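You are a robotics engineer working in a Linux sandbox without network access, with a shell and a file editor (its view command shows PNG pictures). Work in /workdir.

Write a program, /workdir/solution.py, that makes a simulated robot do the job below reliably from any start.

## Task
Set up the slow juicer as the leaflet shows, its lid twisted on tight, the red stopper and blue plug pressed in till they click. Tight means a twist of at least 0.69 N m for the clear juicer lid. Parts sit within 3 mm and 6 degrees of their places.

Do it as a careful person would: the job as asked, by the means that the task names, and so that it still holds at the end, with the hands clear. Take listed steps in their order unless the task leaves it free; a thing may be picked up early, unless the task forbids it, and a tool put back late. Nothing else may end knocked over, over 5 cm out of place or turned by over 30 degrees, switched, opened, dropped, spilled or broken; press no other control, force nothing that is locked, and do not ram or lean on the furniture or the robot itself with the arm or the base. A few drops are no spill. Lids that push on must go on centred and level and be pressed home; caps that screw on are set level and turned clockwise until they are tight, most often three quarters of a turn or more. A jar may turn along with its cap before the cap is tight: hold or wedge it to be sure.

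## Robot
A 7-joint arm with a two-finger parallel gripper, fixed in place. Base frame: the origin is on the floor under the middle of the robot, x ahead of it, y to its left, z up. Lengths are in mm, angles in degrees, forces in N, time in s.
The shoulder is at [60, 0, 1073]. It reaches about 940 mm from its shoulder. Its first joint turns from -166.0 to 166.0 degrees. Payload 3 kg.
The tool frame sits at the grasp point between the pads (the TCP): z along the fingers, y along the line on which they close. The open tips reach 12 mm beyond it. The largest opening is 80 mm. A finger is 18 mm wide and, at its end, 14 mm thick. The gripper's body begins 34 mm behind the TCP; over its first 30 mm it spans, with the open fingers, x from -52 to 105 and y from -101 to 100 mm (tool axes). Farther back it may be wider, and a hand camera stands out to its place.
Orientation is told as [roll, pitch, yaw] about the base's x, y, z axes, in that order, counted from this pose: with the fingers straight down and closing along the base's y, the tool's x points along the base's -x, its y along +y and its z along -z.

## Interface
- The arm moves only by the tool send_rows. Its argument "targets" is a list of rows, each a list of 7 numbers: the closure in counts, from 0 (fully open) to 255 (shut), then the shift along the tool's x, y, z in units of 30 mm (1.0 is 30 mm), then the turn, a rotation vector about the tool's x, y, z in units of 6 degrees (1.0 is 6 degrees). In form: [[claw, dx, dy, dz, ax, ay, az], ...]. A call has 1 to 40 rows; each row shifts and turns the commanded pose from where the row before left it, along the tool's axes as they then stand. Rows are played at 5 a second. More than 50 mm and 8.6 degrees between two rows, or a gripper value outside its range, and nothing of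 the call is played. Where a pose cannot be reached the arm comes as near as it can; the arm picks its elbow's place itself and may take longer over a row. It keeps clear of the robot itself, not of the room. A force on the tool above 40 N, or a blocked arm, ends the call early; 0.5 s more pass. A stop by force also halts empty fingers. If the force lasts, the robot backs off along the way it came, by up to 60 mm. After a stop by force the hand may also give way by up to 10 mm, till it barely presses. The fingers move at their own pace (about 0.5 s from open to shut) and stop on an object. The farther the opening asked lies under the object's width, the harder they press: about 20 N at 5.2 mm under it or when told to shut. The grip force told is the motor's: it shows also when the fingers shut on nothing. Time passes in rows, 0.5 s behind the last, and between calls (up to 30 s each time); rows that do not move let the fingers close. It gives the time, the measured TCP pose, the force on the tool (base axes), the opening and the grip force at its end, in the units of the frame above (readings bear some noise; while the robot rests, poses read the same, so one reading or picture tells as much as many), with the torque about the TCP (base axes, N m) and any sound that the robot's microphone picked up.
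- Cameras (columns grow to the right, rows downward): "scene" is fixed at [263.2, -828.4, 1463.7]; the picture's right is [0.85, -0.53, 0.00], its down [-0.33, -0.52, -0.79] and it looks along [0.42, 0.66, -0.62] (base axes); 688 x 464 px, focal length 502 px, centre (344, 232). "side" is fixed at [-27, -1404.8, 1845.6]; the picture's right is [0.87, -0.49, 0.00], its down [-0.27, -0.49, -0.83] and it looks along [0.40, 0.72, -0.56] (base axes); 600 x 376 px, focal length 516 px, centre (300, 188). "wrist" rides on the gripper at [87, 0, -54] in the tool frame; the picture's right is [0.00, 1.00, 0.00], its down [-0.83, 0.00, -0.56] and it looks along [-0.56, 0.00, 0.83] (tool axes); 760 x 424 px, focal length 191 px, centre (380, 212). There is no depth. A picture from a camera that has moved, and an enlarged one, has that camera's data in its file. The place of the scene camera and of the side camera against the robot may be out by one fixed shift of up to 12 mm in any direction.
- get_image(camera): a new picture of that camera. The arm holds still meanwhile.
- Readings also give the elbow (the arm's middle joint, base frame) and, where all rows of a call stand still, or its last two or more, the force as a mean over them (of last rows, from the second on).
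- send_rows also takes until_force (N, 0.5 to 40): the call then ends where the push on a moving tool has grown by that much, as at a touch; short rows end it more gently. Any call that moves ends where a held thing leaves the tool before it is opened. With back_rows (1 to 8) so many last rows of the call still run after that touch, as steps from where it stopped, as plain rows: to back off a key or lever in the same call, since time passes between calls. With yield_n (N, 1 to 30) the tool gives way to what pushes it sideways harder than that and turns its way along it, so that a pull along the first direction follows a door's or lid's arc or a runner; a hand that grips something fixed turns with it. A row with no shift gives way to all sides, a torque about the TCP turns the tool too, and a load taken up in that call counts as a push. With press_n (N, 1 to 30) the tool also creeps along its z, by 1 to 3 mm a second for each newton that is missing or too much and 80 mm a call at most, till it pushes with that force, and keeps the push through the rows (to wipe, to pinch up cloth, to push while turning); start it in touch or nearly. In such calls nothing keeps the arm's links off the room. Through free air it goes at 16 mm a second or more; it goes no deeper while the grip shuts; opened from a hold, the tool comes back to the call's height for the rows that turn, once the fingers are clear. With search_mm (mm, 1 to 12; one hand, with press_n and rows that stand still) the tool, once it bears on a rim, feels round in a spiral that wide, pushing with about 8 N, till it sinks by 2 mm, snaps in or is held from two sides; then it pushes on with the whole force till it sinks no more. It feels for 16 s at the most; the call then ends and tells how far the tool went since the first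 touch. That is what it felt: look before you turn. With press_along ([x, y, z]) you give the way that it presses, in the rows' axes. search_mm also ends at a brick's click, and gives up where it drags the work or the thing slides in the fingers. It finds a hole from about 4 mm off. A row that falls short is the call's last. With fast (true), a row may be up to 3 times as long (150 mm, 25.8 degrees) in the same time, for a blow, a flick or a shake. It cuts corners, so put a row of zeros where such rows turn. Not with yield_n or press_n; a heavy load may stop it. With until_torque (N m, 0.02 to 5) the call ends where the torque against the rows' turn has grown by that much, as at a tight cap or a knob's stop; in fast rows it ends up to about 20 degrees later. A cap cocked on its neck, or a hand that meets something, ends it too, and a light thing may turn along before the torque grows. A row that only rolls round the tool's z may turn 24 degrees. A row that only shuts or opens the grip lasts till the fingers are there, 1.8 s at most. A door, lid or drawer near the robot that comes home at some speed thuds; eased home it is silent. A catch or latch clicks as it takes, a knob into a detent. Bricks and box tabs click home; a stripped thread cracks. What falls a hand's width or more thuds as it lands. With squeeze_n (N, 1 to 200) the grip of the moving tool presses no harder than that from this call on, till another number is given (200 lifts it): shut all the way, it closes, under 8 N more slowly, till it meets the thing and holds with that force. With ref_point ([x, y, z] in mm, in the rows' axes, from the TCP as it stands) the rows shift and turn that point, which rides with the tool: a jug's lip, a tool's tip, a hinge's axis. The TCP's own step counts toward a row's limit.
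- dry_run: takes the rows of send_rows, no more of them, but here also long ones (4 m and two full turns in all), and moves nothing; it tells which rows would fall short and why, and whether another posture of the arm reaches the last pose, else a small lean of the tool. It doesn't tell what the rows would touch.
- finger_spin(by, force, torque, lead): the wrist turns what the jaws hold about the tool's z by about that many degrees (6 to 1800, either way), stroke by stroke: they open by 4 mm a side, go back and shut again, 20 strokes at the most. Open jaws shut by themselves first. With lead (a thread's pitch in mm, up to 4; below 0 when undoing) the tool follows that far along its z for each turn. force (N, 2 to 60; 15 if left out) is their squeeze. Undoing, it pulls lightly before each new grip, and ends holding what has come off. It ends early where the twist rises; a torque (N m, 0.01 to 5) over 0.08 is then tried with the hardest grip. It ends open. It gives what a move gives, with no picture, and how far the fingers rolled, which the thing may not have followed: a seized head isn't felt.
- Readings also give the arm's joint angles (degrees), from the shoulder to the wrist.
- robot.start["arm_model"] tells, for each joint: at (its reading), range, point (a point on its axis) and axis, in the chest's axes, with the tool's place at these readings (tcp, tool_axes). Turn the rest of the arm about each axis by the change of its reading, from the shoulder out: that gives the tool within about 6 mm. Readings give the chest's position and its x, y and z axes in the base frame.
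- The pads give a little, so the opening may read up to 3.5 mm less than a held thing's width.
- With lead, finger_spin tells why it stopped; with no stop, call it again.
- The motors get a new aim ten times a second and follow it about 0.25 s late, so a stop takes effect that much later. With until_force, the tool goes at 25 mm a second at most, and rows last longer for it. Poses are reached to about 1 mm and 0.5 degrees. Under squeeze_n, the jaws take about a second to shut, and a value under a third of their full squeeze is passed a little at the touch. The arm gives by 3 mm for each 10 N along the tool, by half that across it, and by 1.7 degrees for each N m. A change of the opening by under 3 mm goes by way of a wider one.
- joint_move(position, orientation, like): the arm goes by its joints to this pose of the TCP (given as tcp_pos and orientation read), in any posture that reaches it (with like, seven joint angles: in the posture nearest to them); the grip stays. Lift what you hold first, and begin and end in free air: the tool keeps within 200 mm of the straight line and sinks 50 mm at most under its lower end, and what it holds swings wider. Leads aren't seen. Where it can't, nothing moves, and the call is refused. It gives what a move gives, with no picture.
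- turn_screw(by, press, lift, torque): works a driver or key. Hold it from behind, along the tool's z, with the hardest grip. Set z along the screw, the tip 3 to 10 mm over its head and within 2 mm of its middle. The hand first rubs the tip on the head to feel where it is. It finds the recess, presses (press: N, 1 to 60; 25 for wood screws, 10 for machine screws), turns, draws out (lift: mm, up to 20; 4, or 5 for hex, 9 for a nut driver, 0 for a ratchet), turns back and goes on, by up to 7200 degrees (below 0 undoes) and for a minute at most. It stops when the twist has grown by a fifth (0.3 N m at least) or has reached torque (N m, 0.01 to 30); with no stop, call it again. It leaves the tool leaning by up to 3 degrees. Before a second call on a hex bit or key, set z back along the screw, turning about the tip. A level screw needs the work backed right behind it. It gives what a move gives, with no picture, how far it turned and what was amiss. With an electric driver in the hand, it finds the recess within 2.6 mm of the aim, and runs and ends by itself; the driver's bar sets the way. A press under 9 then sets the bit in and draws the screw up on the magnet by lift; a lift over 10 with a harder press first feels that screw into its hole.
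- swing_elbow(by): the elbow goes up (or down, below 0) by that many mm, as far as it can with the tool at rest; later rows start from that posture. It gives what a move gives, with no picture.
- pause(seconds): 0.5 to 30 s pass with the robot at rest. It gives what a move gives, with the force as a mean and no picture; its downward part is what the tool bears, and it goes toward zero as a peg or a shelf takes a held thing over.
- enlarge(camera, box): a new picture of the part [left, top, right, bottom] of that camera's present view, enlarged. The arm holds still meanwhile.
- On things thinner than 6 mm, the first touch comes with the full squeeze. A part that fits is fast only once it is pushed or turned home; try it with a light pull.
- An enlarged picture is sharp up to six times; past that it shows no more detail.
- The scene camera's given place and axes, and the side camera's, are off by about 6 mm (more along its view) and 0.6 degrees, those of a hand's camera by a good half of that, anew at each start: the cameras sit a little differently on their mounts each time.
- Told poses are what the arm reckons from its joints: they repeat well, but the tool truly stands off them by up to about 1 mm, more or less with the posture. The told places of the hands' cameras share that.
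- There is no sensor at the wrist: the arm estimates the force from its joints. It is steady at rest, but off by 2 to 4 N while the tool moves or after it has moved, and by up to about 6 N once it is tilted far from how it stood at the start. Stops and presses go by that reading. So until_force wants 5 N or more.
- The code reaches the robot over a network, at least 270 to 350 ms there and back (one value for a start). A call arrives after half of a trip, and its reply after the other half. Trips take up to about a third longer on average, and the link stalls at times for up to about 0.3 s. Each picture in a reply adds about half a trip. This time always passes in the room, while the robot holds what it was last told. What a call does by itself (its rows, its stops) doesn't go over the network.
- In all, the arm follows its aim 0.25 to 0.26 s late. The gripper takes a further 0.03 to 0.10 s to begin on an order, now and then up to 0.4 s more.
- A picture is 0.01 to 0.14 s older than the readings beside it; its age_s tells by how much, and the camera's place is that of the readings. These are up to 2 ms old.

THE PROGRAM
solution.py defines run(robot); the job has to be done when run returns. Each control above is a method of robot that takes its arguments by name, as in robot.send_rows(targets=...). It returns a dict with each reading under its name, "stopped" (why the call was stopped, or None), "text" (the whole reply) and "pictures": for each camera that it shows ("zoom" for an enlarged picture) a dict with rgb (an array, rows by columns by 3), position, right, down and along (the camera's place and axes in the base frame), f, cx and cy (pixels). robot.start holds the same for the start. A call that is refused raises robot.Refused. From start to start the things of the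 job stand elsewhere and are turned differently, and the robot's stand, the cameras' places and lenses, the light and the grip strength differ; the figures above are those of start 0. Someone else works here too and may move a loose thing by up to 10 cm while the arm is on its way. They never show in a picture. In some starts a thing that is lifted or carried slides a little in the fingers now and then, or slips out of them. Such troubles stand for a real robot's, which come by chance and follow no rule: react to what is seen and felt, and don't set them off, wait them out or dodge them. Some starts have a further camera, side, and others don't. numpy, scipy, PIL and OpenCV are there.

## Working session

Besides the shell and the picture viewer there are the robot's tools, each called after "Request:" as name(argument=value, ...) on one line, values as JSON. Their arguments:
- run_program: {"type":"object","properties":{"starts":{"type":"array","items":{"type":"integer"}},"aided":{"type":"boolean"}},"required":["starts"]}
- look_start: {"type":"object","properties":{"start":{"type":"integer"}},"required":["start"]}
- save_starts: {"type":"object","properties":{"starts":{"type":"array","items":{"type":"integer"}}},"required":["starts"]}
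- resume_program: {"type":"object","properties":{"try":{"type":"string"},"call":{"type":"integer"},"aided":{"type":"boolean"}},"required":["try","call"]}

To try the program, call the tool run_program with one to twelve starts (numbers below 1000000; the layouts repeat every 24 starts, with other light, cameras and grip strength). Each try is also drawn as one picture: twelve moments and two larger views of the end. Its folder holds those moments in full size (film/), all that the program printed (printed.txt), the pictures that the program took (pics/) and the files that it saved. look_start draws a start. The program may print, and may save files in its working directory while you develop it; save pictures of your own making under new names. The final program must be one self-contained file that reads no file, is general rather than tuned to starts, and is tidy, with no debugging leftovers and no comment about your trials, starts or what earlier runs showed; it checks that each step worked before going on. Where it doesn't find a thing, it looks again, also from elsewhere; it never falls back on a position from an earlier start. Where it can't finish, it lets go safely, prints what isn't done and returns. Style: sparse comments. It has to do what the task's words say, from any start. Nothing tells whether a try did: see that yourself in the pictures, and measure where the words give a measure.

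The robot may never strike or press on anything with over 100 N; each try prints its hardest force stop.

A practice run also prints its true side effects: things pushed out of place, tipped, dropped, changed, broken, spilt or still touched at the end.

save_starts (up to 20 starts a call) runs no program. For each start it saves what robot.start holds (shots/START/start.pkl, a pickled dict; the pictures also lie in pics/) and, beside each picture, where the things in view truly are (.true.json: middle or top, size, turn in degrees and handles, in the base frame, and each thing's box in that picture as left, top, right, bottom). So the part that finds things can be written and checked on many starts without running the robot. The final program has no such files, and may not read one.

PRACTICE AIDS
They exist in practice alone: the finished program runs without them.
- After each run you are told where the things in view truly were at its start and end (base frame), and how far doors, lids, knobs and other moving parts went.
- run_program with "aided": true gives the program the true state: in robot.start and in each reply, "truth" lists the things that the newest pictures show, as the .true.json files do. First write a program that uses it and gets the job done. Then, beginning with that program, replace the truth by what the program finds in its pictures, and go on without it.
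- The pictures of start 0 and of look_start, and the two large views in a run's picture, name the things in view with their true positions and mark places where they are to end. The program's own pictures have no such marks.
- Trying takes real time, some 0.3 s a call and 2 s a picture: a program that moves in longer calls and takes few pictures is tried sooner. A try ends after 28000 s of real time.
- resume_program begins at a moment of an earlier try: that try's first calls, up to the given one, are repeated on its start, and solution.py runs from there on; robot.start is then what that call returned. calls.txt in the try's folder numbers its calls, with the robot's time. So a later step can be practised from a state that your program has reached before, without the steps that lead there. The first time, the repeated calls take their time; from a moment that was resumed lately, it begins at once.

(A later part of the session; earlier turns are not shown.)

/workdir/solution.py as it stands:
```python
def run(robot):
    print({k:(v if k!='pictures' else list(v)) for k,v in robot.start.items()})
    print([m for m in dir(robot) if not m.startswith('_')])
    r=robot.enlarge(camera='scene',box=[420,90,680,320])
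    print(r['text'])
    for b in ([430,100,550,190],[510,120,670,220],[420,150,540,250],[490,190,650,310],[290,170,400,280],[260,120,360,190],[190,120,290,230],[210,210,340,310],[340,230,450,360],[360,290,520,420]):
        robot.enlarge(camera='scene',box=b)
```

View /workdir/pics/a.png

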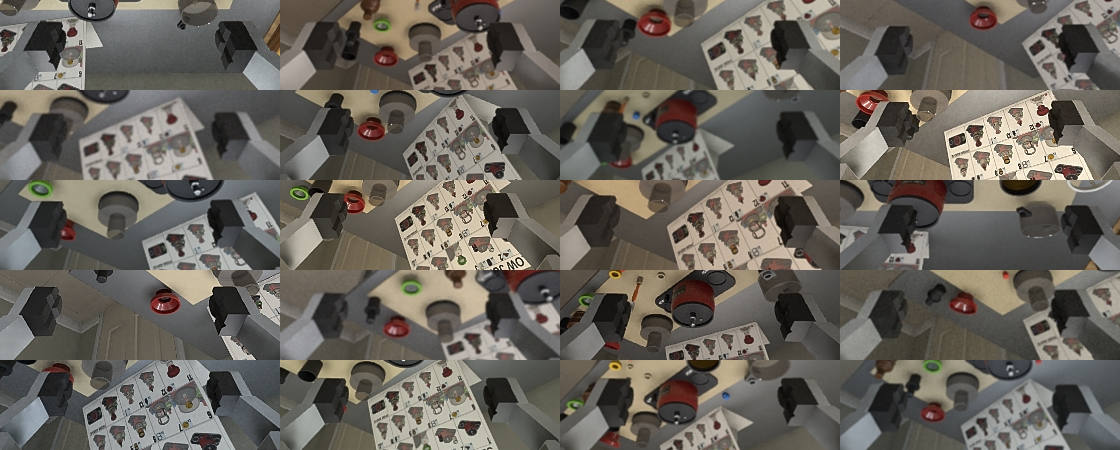

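```bash
mkdir -p /workdir/dev; cd /workdir/dev; cat > lib0.py <<'E'
import numpy as np, pickle, time
from scipy.spatial.transform import Rotation as Rot
np.set_printoptions(precision=2,suppress=True,linewidth=200)
R0=np.diag([-1.,1,-1])
def unit(v):
    v=np.asarray(v,float); return v/np.linalg.norm(v)
def rot(axis,deg): return Rot.from_rotvec(unit(axis)*np.radians(deg)).as_matrix()
def down(yaw=0,lean=0):
    return rot([0,0,1],yaw)@rot([0,1,0],-lean)@R0
class Arm:
    def __init__(s,robot):
        s.robot=robot; s.claw=0; s.take(robot.start); s.shots=[]
    def take(s,r):
        s.r=r
        if 'tcp_pos' in r:
            s.p=np.array(r['tcp_pos'],float); s.R=Rot.from_euler('xyz',r['orientation'],degrees=True).as_matrix()@R0
            s.f=np.array(r['ft_force']); s.w=r['grip_width']
        return r
    def rows(s,p,R,step=40,turn=8,p0=None,R_0=None):
        p0=s.p if p0 is None else p0; Ra=s.R if R_0 is None else R_0
        rv=Rot.from_matrix(Ra.T@R).as_rotvec()
        n=int(max(1,np.ceil(np.linalg.norm(p-p0)/step),np.ceil(np.degrees(np.linalg.norm(rv))/turn)))
        out=[];dR=Rot.from_rotvec(rv/n).as_matrix()
        for i in range(n):
            out.append([s.claw,*(Ra.T@(p-p0)/n/30),*(np.degrees(rv)/n/6)]); Ra=Ra@dR
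        return [[float(x) for x in r] for r in out]
    def go(s,p,R=None,step=40,turn=8,**k):
        p=np.array(p,float); R=s.R if R is None else R
        rows=s.rows(p,R,step,turn)
        for i in range(0,len(rows),40):
            r=s.take(s.robot.send_rows(targets=rows[i:i+40],**k))
            if r['stopped']: break
        e=np.degrees(Rot.from_matrix(R@s.R.T).as_rotvec())
        print(f"t={r['t']} go {p} err {s.p-p} {e} F {s.f} w {s.w} q {r['joint angles']} stop {r['stopped']} pics {list(r.get('pictures',[]))}")
        return r
    def grip(s,w,**k):
        s.claw=float(np.clip(255*(1-w/80),0,255))
        r=s.take(s.robot.send_rows(targets=[[s.claw,0,0,0,0,0,0]],**k)); print('grip',w,'->',s.w,r['gripper_force'],s.f,r['stopped']); return r
    def zoom(s,X,half,tag='',cam='wrist'):
        if cam=='wrist':
            C=s.p+s.R@[87,0,-53.6]; M=s.R@np.array([[0,1,0],[-.827,0,-.562],[-.562,0,.827]]).T; f,cx,cy=190.9,380,212
        else:
            c=s.robot.start['pictures'][cam]; C=np.array(c['position']); M=np.array([c['right'],c['down'],c['along']]).T; f,cx,cy=c['f'],c['cx'],c['cy']
        v=M.T@(np.array(X)-C); u=f*v[:2]/v[2]+[cx,cy]; h=f*half/v[2]
        hw=min(h*cx/cy,cx); h=min(h,cy)
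        u=np.clip(u,[hw,h],[2*cx-hw,2*cy-h])
        r=s.robot.enlarge(camera=cam,box=[int(u[0]-hw),int(u[1]-h),int(u[0]+hw),int(u[1]+h)])
        pic=dict(r['pictures']['zoom']); pic.update(tag=tag,p=s.p.copy(),R=s.R.copy(),truth=r.get('truth'),w=s.w,cam=cam,q=s.r.get('joint angles')); s.shots.append(pic); return r
    def view(s,X,dist,yaw,lean,off=10):
        R=down(yaw,lean); a=np.radians(34.2-off)
        d=R@[-np.sin(a),0,np.cos(a)]
        return np.array(X)-d*dist-R@[87,0,-53.6],R
    def save(s,name='shots.pkl'): pickle.dump(s.shots,open(name,'wb'))
E
cat > e1.py <<'E'
def run(robot):
    a=Arm(robot); T={t['name'].split()[-1] if 'beaker' not in t['name'] else t['name'].split()[1]:np.array(t['centre']) for t in robot.start['truth']}
    print(robot.dry_run(targets=a.rows(np.array([950.,0,800]),R0,400,90)))
    r=a.go([560,0,1080],R0); print(r['text'])
    r=robot.get_image(camera='wrist'); print({k:v for k,v in r.items() if k not in('pictures','truth')})
    B=np.array([748,-70,830.])
    for yaw in (0,-70,70,140):
        a.go(*a.view(B,290,yaw,-10)); r=a.zoom(B,120,'base')
    print({k:v for k,v in r.items() if k not in('pictures','truth')})
    for n,h in (('drum',85),('frame',75),('basket',70),('juice',50),('stopper',22),('seal',25),('plug',22),('brush',70),('auger',60),('lid',80),('pusher',55),('hopper',60),('sieve',40)):
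        X=T[n]; az=np.degrees(np.arctan2(X[1],X[0]-60))
        for yaw,lean,d in ((az,-8,230),(az+15,28,230)):
            p,R=a.view(X,d+(30 if n in('brush','drum','lid') else 0),yaw,lean)
            p[2]=max(p[2],905)
            a.go(p,R); a.zoom(X,h,n)
    a.save()
E
cat > mk.sh <<'E'
#!/bin/sh
cd /workdir/dev; cat "$@" > ../solution.py
E
chmod +x mk.sh; ./mk.sh lib0.py e1.py
```

```text
(no output)
```

Request:
run_program(starts=[0], aided=true)

```text
start 0: the program ran to its end; ended at 89 s after 63 calls; force stops 0; side effects: none; picture: runs/003_start0/film.png
truly, at the start (base frame, mm): clear juice beaker middle [593.0, 52.0, 791.0], turned -90.0 degrees; black pulp beaker middle [660.0, -509.0, 786.0], turned 139.0 degrees; green froth sieve middle [555.0, -488.0, 776.0], turned 4.0 degrees; clear juicing drum middle [818.0, 229.0, 790.0], turned 156.0 degrees; yellow shaft seal middle [634.0, -36.0, 768.0], turned 158.0 degrees; white wiper frame middle [609.0, 342.0, 794.0], turned -111.0 degrees; gold strainer basket middle [572.0, 180.0, 800.0], turned 136.0 degrees; brown auger middle [589.0, -216.0, 805.0], turned -163.0 degrees; red hopper middle [777.0, -459.0, 783.0], turned -60.0 degrees; black pusher middle [598.0, -371.0, 801.0], turned 12.0 degrees; orange cleaning brush middle [588.0, -140.0, 818.0], turned -90.0 degrees; clear juicer lid middle [751.0, -285.0, 810.0], turned -4.0 degrees; red spout stopper middle [502.0, 41.0, 762.0], turned 159.0 degrees; blue pulp plug middle [552.0, -101.0, 774.0], turned 124.0 degrees
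truly, at the end (base frame, mm): clear juice beaker middle [593.0, 52.0, 791.0], turned -90.0 degrees; black pulp beaker middle [660.0, -509.0, 786.0], turned 139.0 degrees; green froth sieve middle [555.0, -488.0, 776.0], turned 4.0 degrees; clear juicing drum middle [818.0, 229.0, 790.0], turned 156.0 degrees; yellow shaft seal middle [634.0, -36.0, 768.0], turned 158.0 degrees; white wiper frame middle [609.0, 342.0, 794.0], turned -111.0 degrees; gold strainer basket middle [572.0, 180.0, 800.0], turned 136.0 degrees; brown auger middle [589.0, -216.0, 805.0], turned -163.0 degrees; red hopper middle [777.0, -459.0, 783.0], turned -60.0 degrees; black pusher middle [598.0, -371.0, 801.0], turned 12.0 degrees; orange cleaning brush middle [588.0, -140.0, 818.0], turned -90.0 degrees; clear juicer lid middle [751.0, -285.0, 810.0], turned -4.0 degrees; red spout stopper middle [502.0, 41.0, 762.0], turned 159.0 degrees; blue pulp plug middle [552.0, -101.0, 774.0], turned 124.0 degrees
2  0.  ] [-0.1   0.49  0.11] F [ 0.   1.8 -1. ] w 79.9 q [-12.7, 6.3, 14.8, 144.9, 75.1, 3.1, -84.0] stop None pics []
t=52.8 go [ 566.23 -103.92  929.68] err [-0.43 -0.08 -0.08] [ 0.1  -0.02  0.09] F [-1.5  1.6  0. ] w 79.9 q [-5.3, 9.9, -6.4, 127.0, 1.3, 51.3, -0.8] stop None pics []
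t=55.6 go [ 472.38 -105.73  908.49] err [-0.08 -0.07  0.01] [-0.08 -0.11 -0.05] F [-0.3 -0.1 -1.2] w 79.9 q [10.7, -3.9, -15.0, 155.9, 84.9, 2.8, -92.2] stop None pics []
t=58.5 go [ 593.95 -141.58 1002.49] err [0.45 0.68 0.01] [-0.36 -0.21  0.09] F [-2.7 -1.5 -1.7] w 79.9 q [-11.3, 9.5, -3.7, 115.4, 1.0, 63.5, -0.7] stop None pics []
t=61.0 go [ 484.54 -140.27  970.87] err [ 0.66 -0.53 -0.27] [ 0.35  0.1  -0.26] F [ 0.4 -1.4  0.6] w 79.9 q [0.7, -14.5, -16.6, 160.7, 29.3, 7.0, -45.1] stop None pics []
t=63.6 go [ 602.45 -221.49  960.68] err [-0.55 -0.81 -0.18] [-0.21 -0.24  0.1 ] F [-2.3 -0.2 -0.9] w 79.9 q [-14.3, 18.0, -8.6, 110.1, 3.1, 60.5, -2.1] stop None pics []
t=66.1 go [ 509.88 -205.99  939.49] err [-0.28  0.89 -0.19] [-0.02  0.51 -0.06] F [ 1.1  1.2 -1.6] w 79.9 q [-14.3, -0.7, -3.9, 149.3, 57.9, 6.3, -67.5] stop None pics []
t=69.2 go [ 756.69 -287.35  994.49] err [ 0.51 -0.25 -1.29] [ 0.46 -0.19  0.12] F [-1.6 -1.2 -0.2] w 79.9 q [-17.3, 54.3, -10.8, 45.5, 8.1, 88.8, -2.5] stop None pics []
t=71.8 go [ 648.4  -271.65  962.87] err [-0.    0.15  0.63] [-0.34  0.14 -0.3 ] F [ 0.4  2.3 -0.2] w 79.9 q [-25.1, 16.6, 1.6, 122.5, 29.1, 15.7, -42.8] stop None pics []
t=74.3 go [ 609.96 -379.25  956.68] err [-0.56 -0.35  0.02] [-0.16  0.11  0.24] F [-2.4  1.5 -0.8] w 79.9 q [-21.8, 32.8, -16.0, 88.6, 9.3, 67.9, -5.3] stop None pics []
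t=76.7 go [ 522.86 -344.26  935.49] err [ 0.04 -0.14  0.61] [ 0.18 -0.28  0.05] F [ 0.6 -1.5  0.3] w 79.9 q [-33.6, 10.6, 0.7, 135.8, 42.3, 8.7, -54.0] stop None pics []
t=79.8 go [ 789.23 -466.83  938.68] err [-59.53  27.73  -1.78] [ 3.65  7.38 -2.77] F [-1.7  0.6 -0.9] w 79.9 q [-28.8, 63.8, -11.9, 38.2, 11.6, 78.5, -6.7] stop None pics []
t=82.1 go [ 700.99 -434.85  917.49] err [0.21 0.35 0.71] [ 0.02 -0.22 -0.18] F [ 0.1 -0.2 -1.6] w 79.9 q [-32.6, 39.8, -1.7, 92.1, 22.3, 22.7, -34.9] stop None pics []
t=84.8 go [ 565.34 -498.2   931.68] err [-0.74  0.8  -0.38] [-0.07 -0.35  0.28] F [-0.9 -0.7 -0.5] w 79.9 q [-32.0, 43.3, -17.7, 75.4, 12.3, 71.5, -6.0] stop None pics []
t=88.0 go [ 485.65 -448.62  910.49] err [ 1.25 -1.18  0.11] [-0.18  0.22 -0.43] F [ 1.4  0.  -1.5] w 79.9 q [-47.3, 19.4, 4.2, 127.1, 42.0, 8.4, -54.8] stop None pics []
```

```bash
cd /workdir; d=$(ls -d runs/* | tail -1); ls $d; cut -c1-900 $d/printed.txt | head -40
```

```text
calls.txt
film
film.png
pics
printed.txt
shots.pkl
solution.py
{'stopped': None, 'text': 'would fall short: row 2 (row 2: the arm is stretched; short by 101.0 mm and 0.0 degrees; no clear posture reaches the last pose from here)', 'would fall short': 'row 2 (row 2: the arm is stretched; short by 101.0 mm and 0.0 degrees; no clear posture reaches the last pose from here)', 'truth': [{'name': 'clear juice beaker', 'centre': [593.0, 52.0, 791.0], 'size': [58.0, 58.0, 58.0], 'yaw': -90.0, 'tilt': 0, 'foot_top_z': [762.0, 820.0]}, {'name': 'black pulp beaker', 'centre': [660.0, -509.0, 786.0], 'size': [58.0, 58.0, 58.0], 'yaw': 139.0, 'tilt': 21, 'foot_top_z': [744.0, 828.0]}, {'name': 'green froth sieve', 'centre': [555.0, -488.0, 776.0], 'size': [59.0, 59.0, 28.0], 'yaw': 4.0, 'tilt': 0, 'foot_top_z': [762.0, 790.0]}, {'name':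 'clear juicing drum', 'centre': [818.0, 229.0, 790.0], 'size': [206.0, 110.0, 56.0], 'yaw': 156.0, 'tilt': 0, 'foot_top_z': [76
t=2.0 go [ 560.    0. 1080.] err [ 0.2 -0.  -0.4] [ 0.  -0.1  0. ] F [-0.4 -0.7  0.6] w 79.9 q [3.2, -8.3, -3.1, 126.9, -0.5, 61.6, 0.3] stop None pics []
t: 2.0
tcp_pos: [560.2, -0.0, 1079.6]
orientation: [0.0, 0.1, 0.0]
ft_force: [-0.4, -0.7, 0.6]
torque: [0.01, -0.07, 0.13]
grip_width: 79.9
gripper_force: 0.1
joint angles: [3.2, -8.3, -3.1, 126.9, -0.5, 61.6, 0.3]
elbow: [96.1, -2.0, 1398.0]
joints allow a turn about the tool's z of: [120.0, -210.0]
chest position: [0.2, 0.1, 1072.9]
chest axes: [[1.0, -0.0001, 0.0], [0.0001, 1.0, 0.0], [0.0, 0.0, 1.0]]
{'stopped': None, 'text': 'taken', 'taken': ''}
t=4.7 go [ 753.23  -70.   1043.25] err [ 0.37 -0.3   0.65] [-0.   0.   0.1] F [-2.2  1.9 -0.9] w 79.9 q [-1.9, 36.4, -5.3, 68.1, 2.1, 85.5, -6.7] stop None pics []
t=7.9 go [ 749.79  -74.92 1043.25] err [-0.19 -0.68  0.25] [ 0.13 -0.06  0.08] F [-2.2  0.2 -1.4] w 79.9 q [1.3, 31.6, -13.3, 77.8, 15.8, 77.1, 55.4] stop None pics []
t=12.8 go [ 749.79  -65.08 1043.25] err [ 0.01  0.48 -0.15] [-0.13 -0.06 -0.48] F [-1.2 -0.3  0.3] w 79.9 q [-5.8, 29.3, 3.7, 81.1, -11.8, 73.0, -69.2] stop None pics []
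t=16.1 go [ 743.99  -66.64 1043.25] err [0.31 0.44 0.45] [-0.09  0.2  -0.03] F [-0.7 -1.3  0.1] w 79.9 q [-16.7, 21.8, 14.2, 95.8, -13.4, 55.3, -136.9] stop None pics []
{'stopped': None, 'text': '2.65 times; it has an f, cx and cy of its own', '2.65 times; it has an f, cx and cy of its own': ''}
t=20.3 go [823.89 230.78 974.49] err [-15.69 -56.28  11.11] [  0.45  -0.21 -22.73] F [ 0.1 -0.8 -2. ] w 79.9 q [13.4, 65.4, 2.8, 26.2, -6.4, 96.0, -25.0] stop None pics []
t=23.1 go [730.08 174.47 942.87] err [ 0.32 -0.37  1.03] [ 0.02  0.13 -0.04] F [-1.2  2.9  0.1] w 79.9 q [3.7, 25.2, 11.7, 114.0, 14.3, 14.9, -31.7] stop None pics []
t=25.8 go [621.33 349.68 949.68] err [-1.23 -0.48 -0.28] [ 0.14 -0.03 -0.09] F [-2.2 -1.6 -0.3] w 79.9 q [28.5, 31.0, 4.1, 91.2, -2.4, 66.0, 1.4] stop None pics []
t=28.2 go [554.53 283.75 928.49] err [0.07 0.15 0.61] [-0.03  0.27 -0.28] F [-0.4  1.7 -1.5] w 79.9 q [6.8, 11.5, 26.0, 138.5, 30.9, 4.5, -46.4] stop None pics []
t=30.8 go [585.7  184.82 955.68] err [-0.1  -0.32 -0.48] [ 0.19 -0.25  0.36] F [-0.2 -0.2 -1.7] w 79.9 q [16.8, 13.7, 2.7, 117.1, -0.8, 57.6, 0.9] stop None pics []
t=33.6 go [506.17 134.98 934.49] err [ 0.43 -0.28 -0.19] [-0.31  0.15  0.08] F [-0.1  1.   0.7] w 79.9 q [23.4, -3.6, 0.8, 153.2, 63.3, 5.6, -72.0] stop None pics []
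t=36.3 go [607.46  53.41 946.68] err [ 0.44 -0.11 -0.38] [ 0.15 -0.49 -0.14] F [-1.4 -1.5 -1.2] w 79.9 q [8.6, 13.5, -3.1, 118.7, 0.7, 56.3, -0.6] stop None pics []
t=38.9 go [518.33  23.97 925.49] err [-0.63 -0.07  0.41] [ 0.15  0.59 -0.14] F [ 0.   0.4 -0.3] w 79.9 q [16.3, -2.9, -4.7, 153.4, 70.8, 4.1, -79.0] stop None pics []
t=41.5 go [516.46  42.34 917.68] err [ 1.24  0.26 -0.78] [-0.06 -0.41  0.31] F [-0.1 -0.4 -2.5] w 79.9 q [2.7, 3.1, 2.6, 138.4, 0.0, 46.9, 0.3] stop None pics []
t=44.3 go [427.2   13.33 905.  ] err [-0.6  -0.73 -0.1 ] [ 0.   0.  -0.4] F [1.  1.1 0.2] w 79.9 q [61.1, -20.2, -50.3, 170.9, 59.6, -11.5, -73.4] stop None pics []
t=47.3 go [648.5  -36.91 923.68] err [ 0.   -0.09  0.12] [ 0.09 -0.21  0.1 ] F [-1.2  0.  -1.4] w 79.9 q [5.4, 21.6, -9.7, 110.8, 4.2, 56.2, -2.7] stop None pics []
t=50.1 go [555.82 -51.78 905.  ] err [-0.42 -0.32  0.  ] [-0.1   0.49  0.11] F [ 0.   1.8 -1. ] w 79.9 q [-12.7, 6.3, 14.8, 144.9, 75.1, 3.1, -84.0] stop None pics []
t=52.8 go [ 566.23 -103.92  929.68] err [-0.43 -0.08 -0.08] [ 0.1  -0.02  0.09] F [-1.5  1.6  0. ] w 79.9 q [-5.3, 9.9, -6.4, 127.0, 1.3, 51.3, -0.8] stop None pics []
t=55.6 go [ 472.38 -105.73  908.49] err [-0.08 -0.07  0.01] [-0.08 -0.11 -0.05] F [-0.3 -0.1 -1.2] w 79.9 q [10.7, -3.9, -15.0, 155.9, 84.9, 2.8, -92.2] stop None pics []
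t=58.5 go [ 593.95 -141.58 1002.49] err [0.45 0.68 0.01] [-0.36 -0.21  0.09] F [-2.7 -1.5 -1.7] w 79.9 q [-11.3, 9.5, -3.7, 115.4, 1.0, 63.5, -0.7] stop None pics []
t=61.0 go [ 484.54 -140.27  970.87] err [ 0.66 -0.53 -0.27] [ 0.35  0.1  -0.26] F [ 0.4 -1.4  0.6] w 79.9 q [0.7, -14.5, -16.6, 160.7, 29.3, 7.0, -45.1] stop None pics []
t=63.6 go [ 602.45 -221.49  960.68] err [-0.55 -0.81 -0.18] [-0.21 -0.24  0.1 ] F [-2.3 -0.2 -0.9] w 79.9 q [-14.3, 18.0, -8.6, 110.1, 3.1, 60.5, -2.1] stop None pics []
t=66.1 go [ 509.88 -205.99  939.49] err [-0.28  0.89 -0.19] [-0.02  0.51 -0.06] F [ 1.1  1.2 -1.6] w 79.9 q [-14.3, -0.7, -3.9, 149.3, 57.9, 6.3, -67.5] stop None pics []
t=69.2 go [ 756.69 -287.35  994.49] err [ 0.51 -0.25 -1.29] [ 0.46 -0.19  0.12] F [-1.6 -1.2 -0.2] w 79.9 q [-17.3, 54.3, -10.8, 45.5, 8.1, 88.8, -2.5] stop None pics []
t=71.8 go [ 648.4  -271.65  962.87] err [-0.    0.15  0.63] [-0.34  0.14 -0.3 ] F [ 0.4  2.3 -0.2] w 79.9 q [-25.1, 16.6, 1.6, 122.5, 29.1, 15.7, -42.8] stop None pics []
```

```bash
cd /workdir/dev; cat > mont.py <<'E'
import sys,pickle,cv2,numpy as np
def mont(ims,cols,out,w=None,labels=None):
    if w: ims=[cv2.resize(i,(w,int(w*ims[0].shape[0]/ims[0].shape[1])),interpolation=cv2.INTER_AREA) for i in ims]
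    else: ims=[cv2.resize(i,ims[0].shape[1::-1]) for i in ims]
    if labels:
        for i,l in zip(ims,labels): cv2.putText(i,str(l),(4,16),0,0.5,(0,255,255),1)
    while len(ims)%cols: ims.append(ims[0]*0)
    cv2.imwrite(out,np.vstack([np.hstack(ims[i:i+cols]) for i in range(0,len(ims),cols)]))
if __name__=='__main__':
    S=pickle.load(open(sys.argv[1],'rb')); idx=[int(x) for x in sys.argv[2].split(',')]
    mont([S[i]['rgb'][:,:,::-1].copy() for i in idx],int(sys.argv[3]),'/workdir/pics/a.png',int(sys.argv[4]) if len(sys.argv)>4 else None,[f"{i} {S[i]['tag']}" for i in idx])
E
python3 mont.py ../runs/003_start0/shots.pkl 0,1,3,4,5,6,7,9 2
```

```text
(no output)
```

View /workdir/pics/a.png

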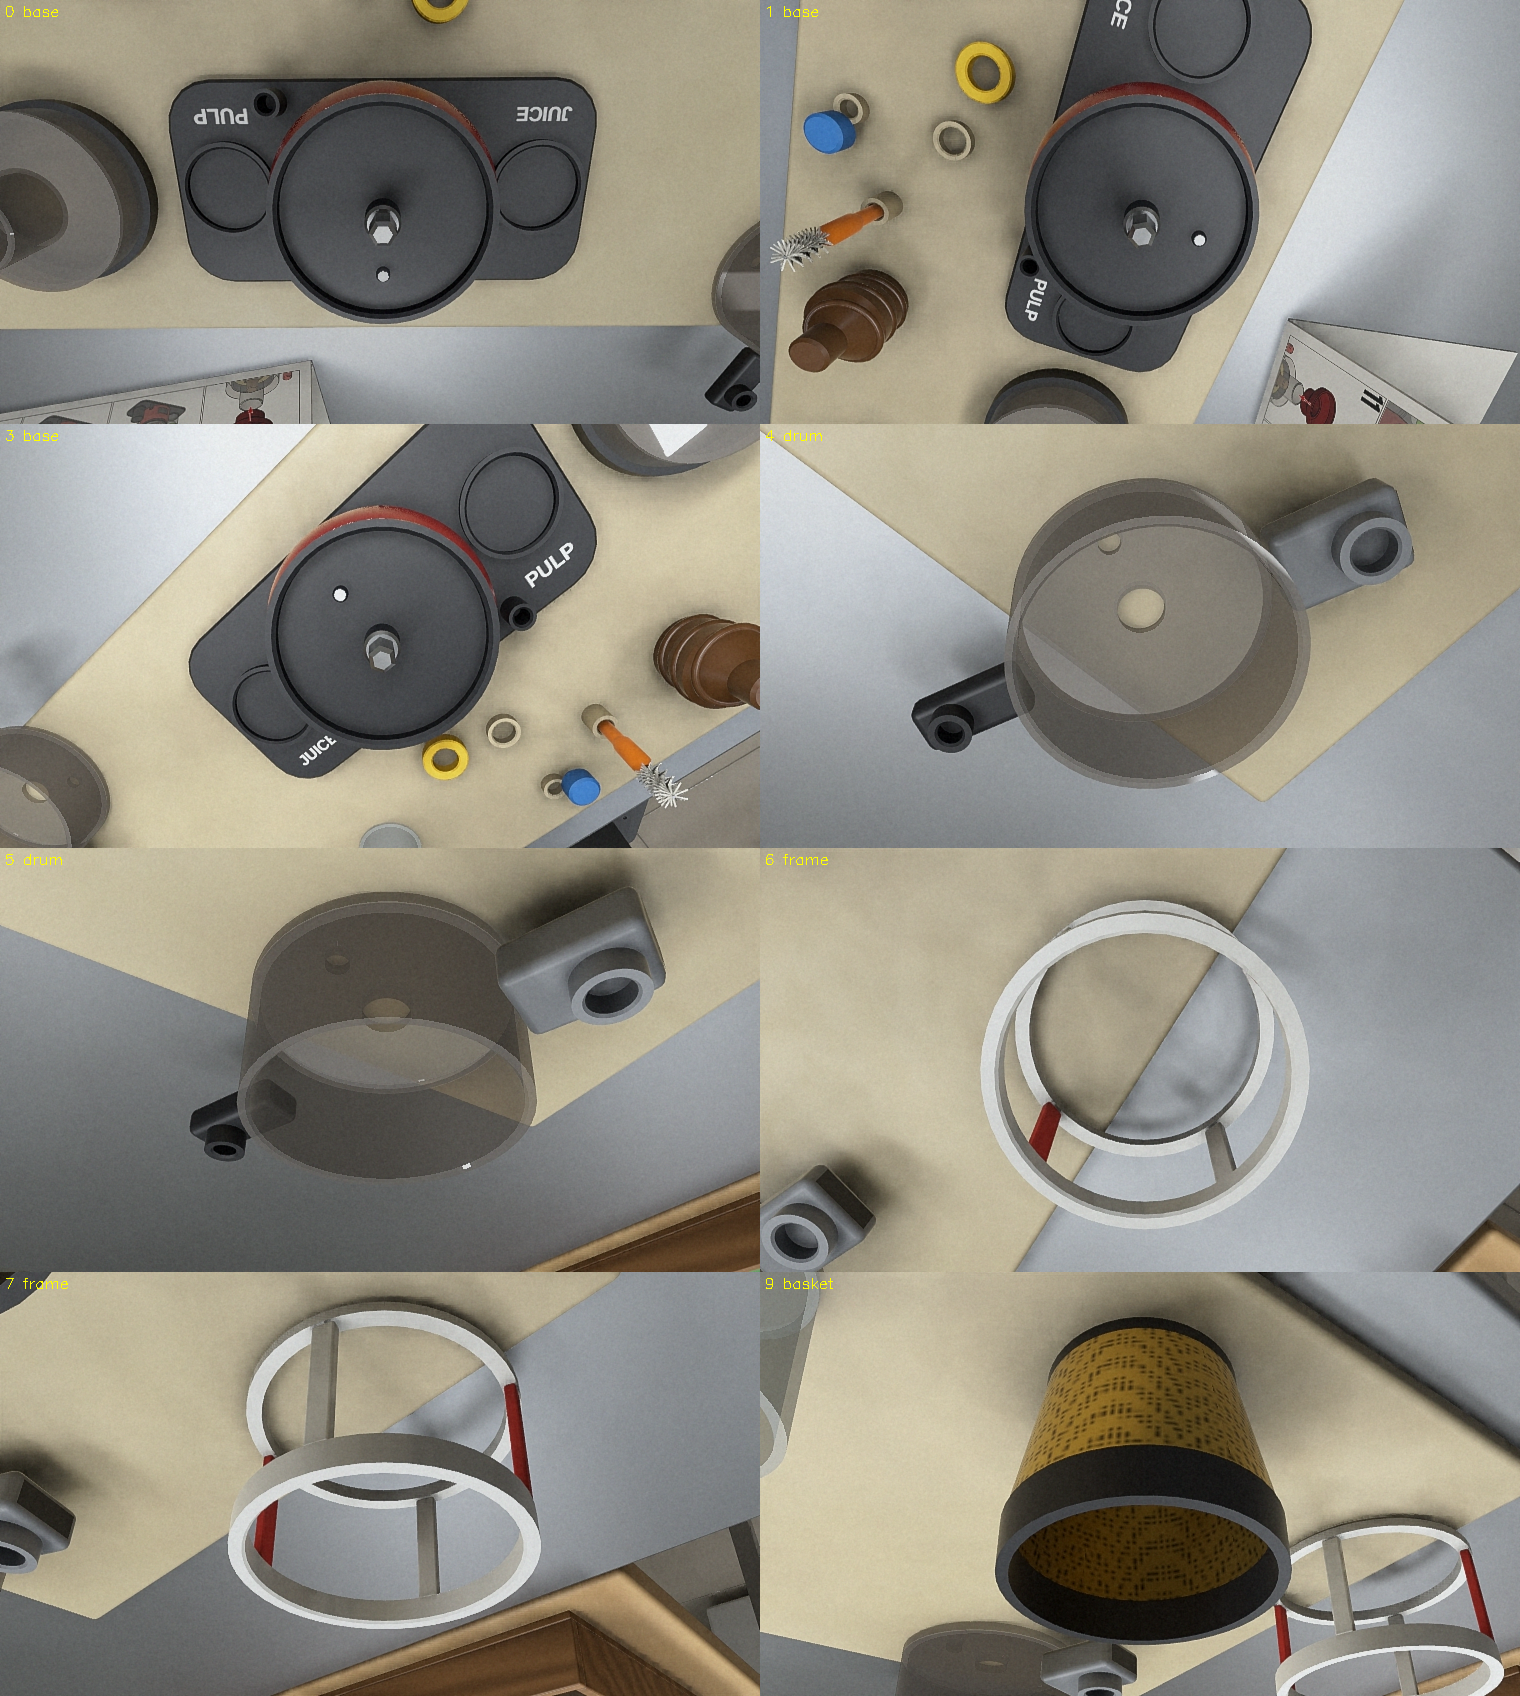

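```bash
cd /workdir/dev; python3 - <<'E'
import pickle
from mont import mont
S=pickle.load(open('../runs/003_start0/shots.pkl','rb'))
idx=[8,10,11,13,14,15,17,18,19,20,21,22,23,25,26,27,28,29]
mont([S[i]['rgb'][:,168:592,::-1].copy() for i in idx],6,'/workdir/pics/a.png',320,[f"{i} {S[i]['tag']}" for i in idx])
E
```

```text
(no output)
```

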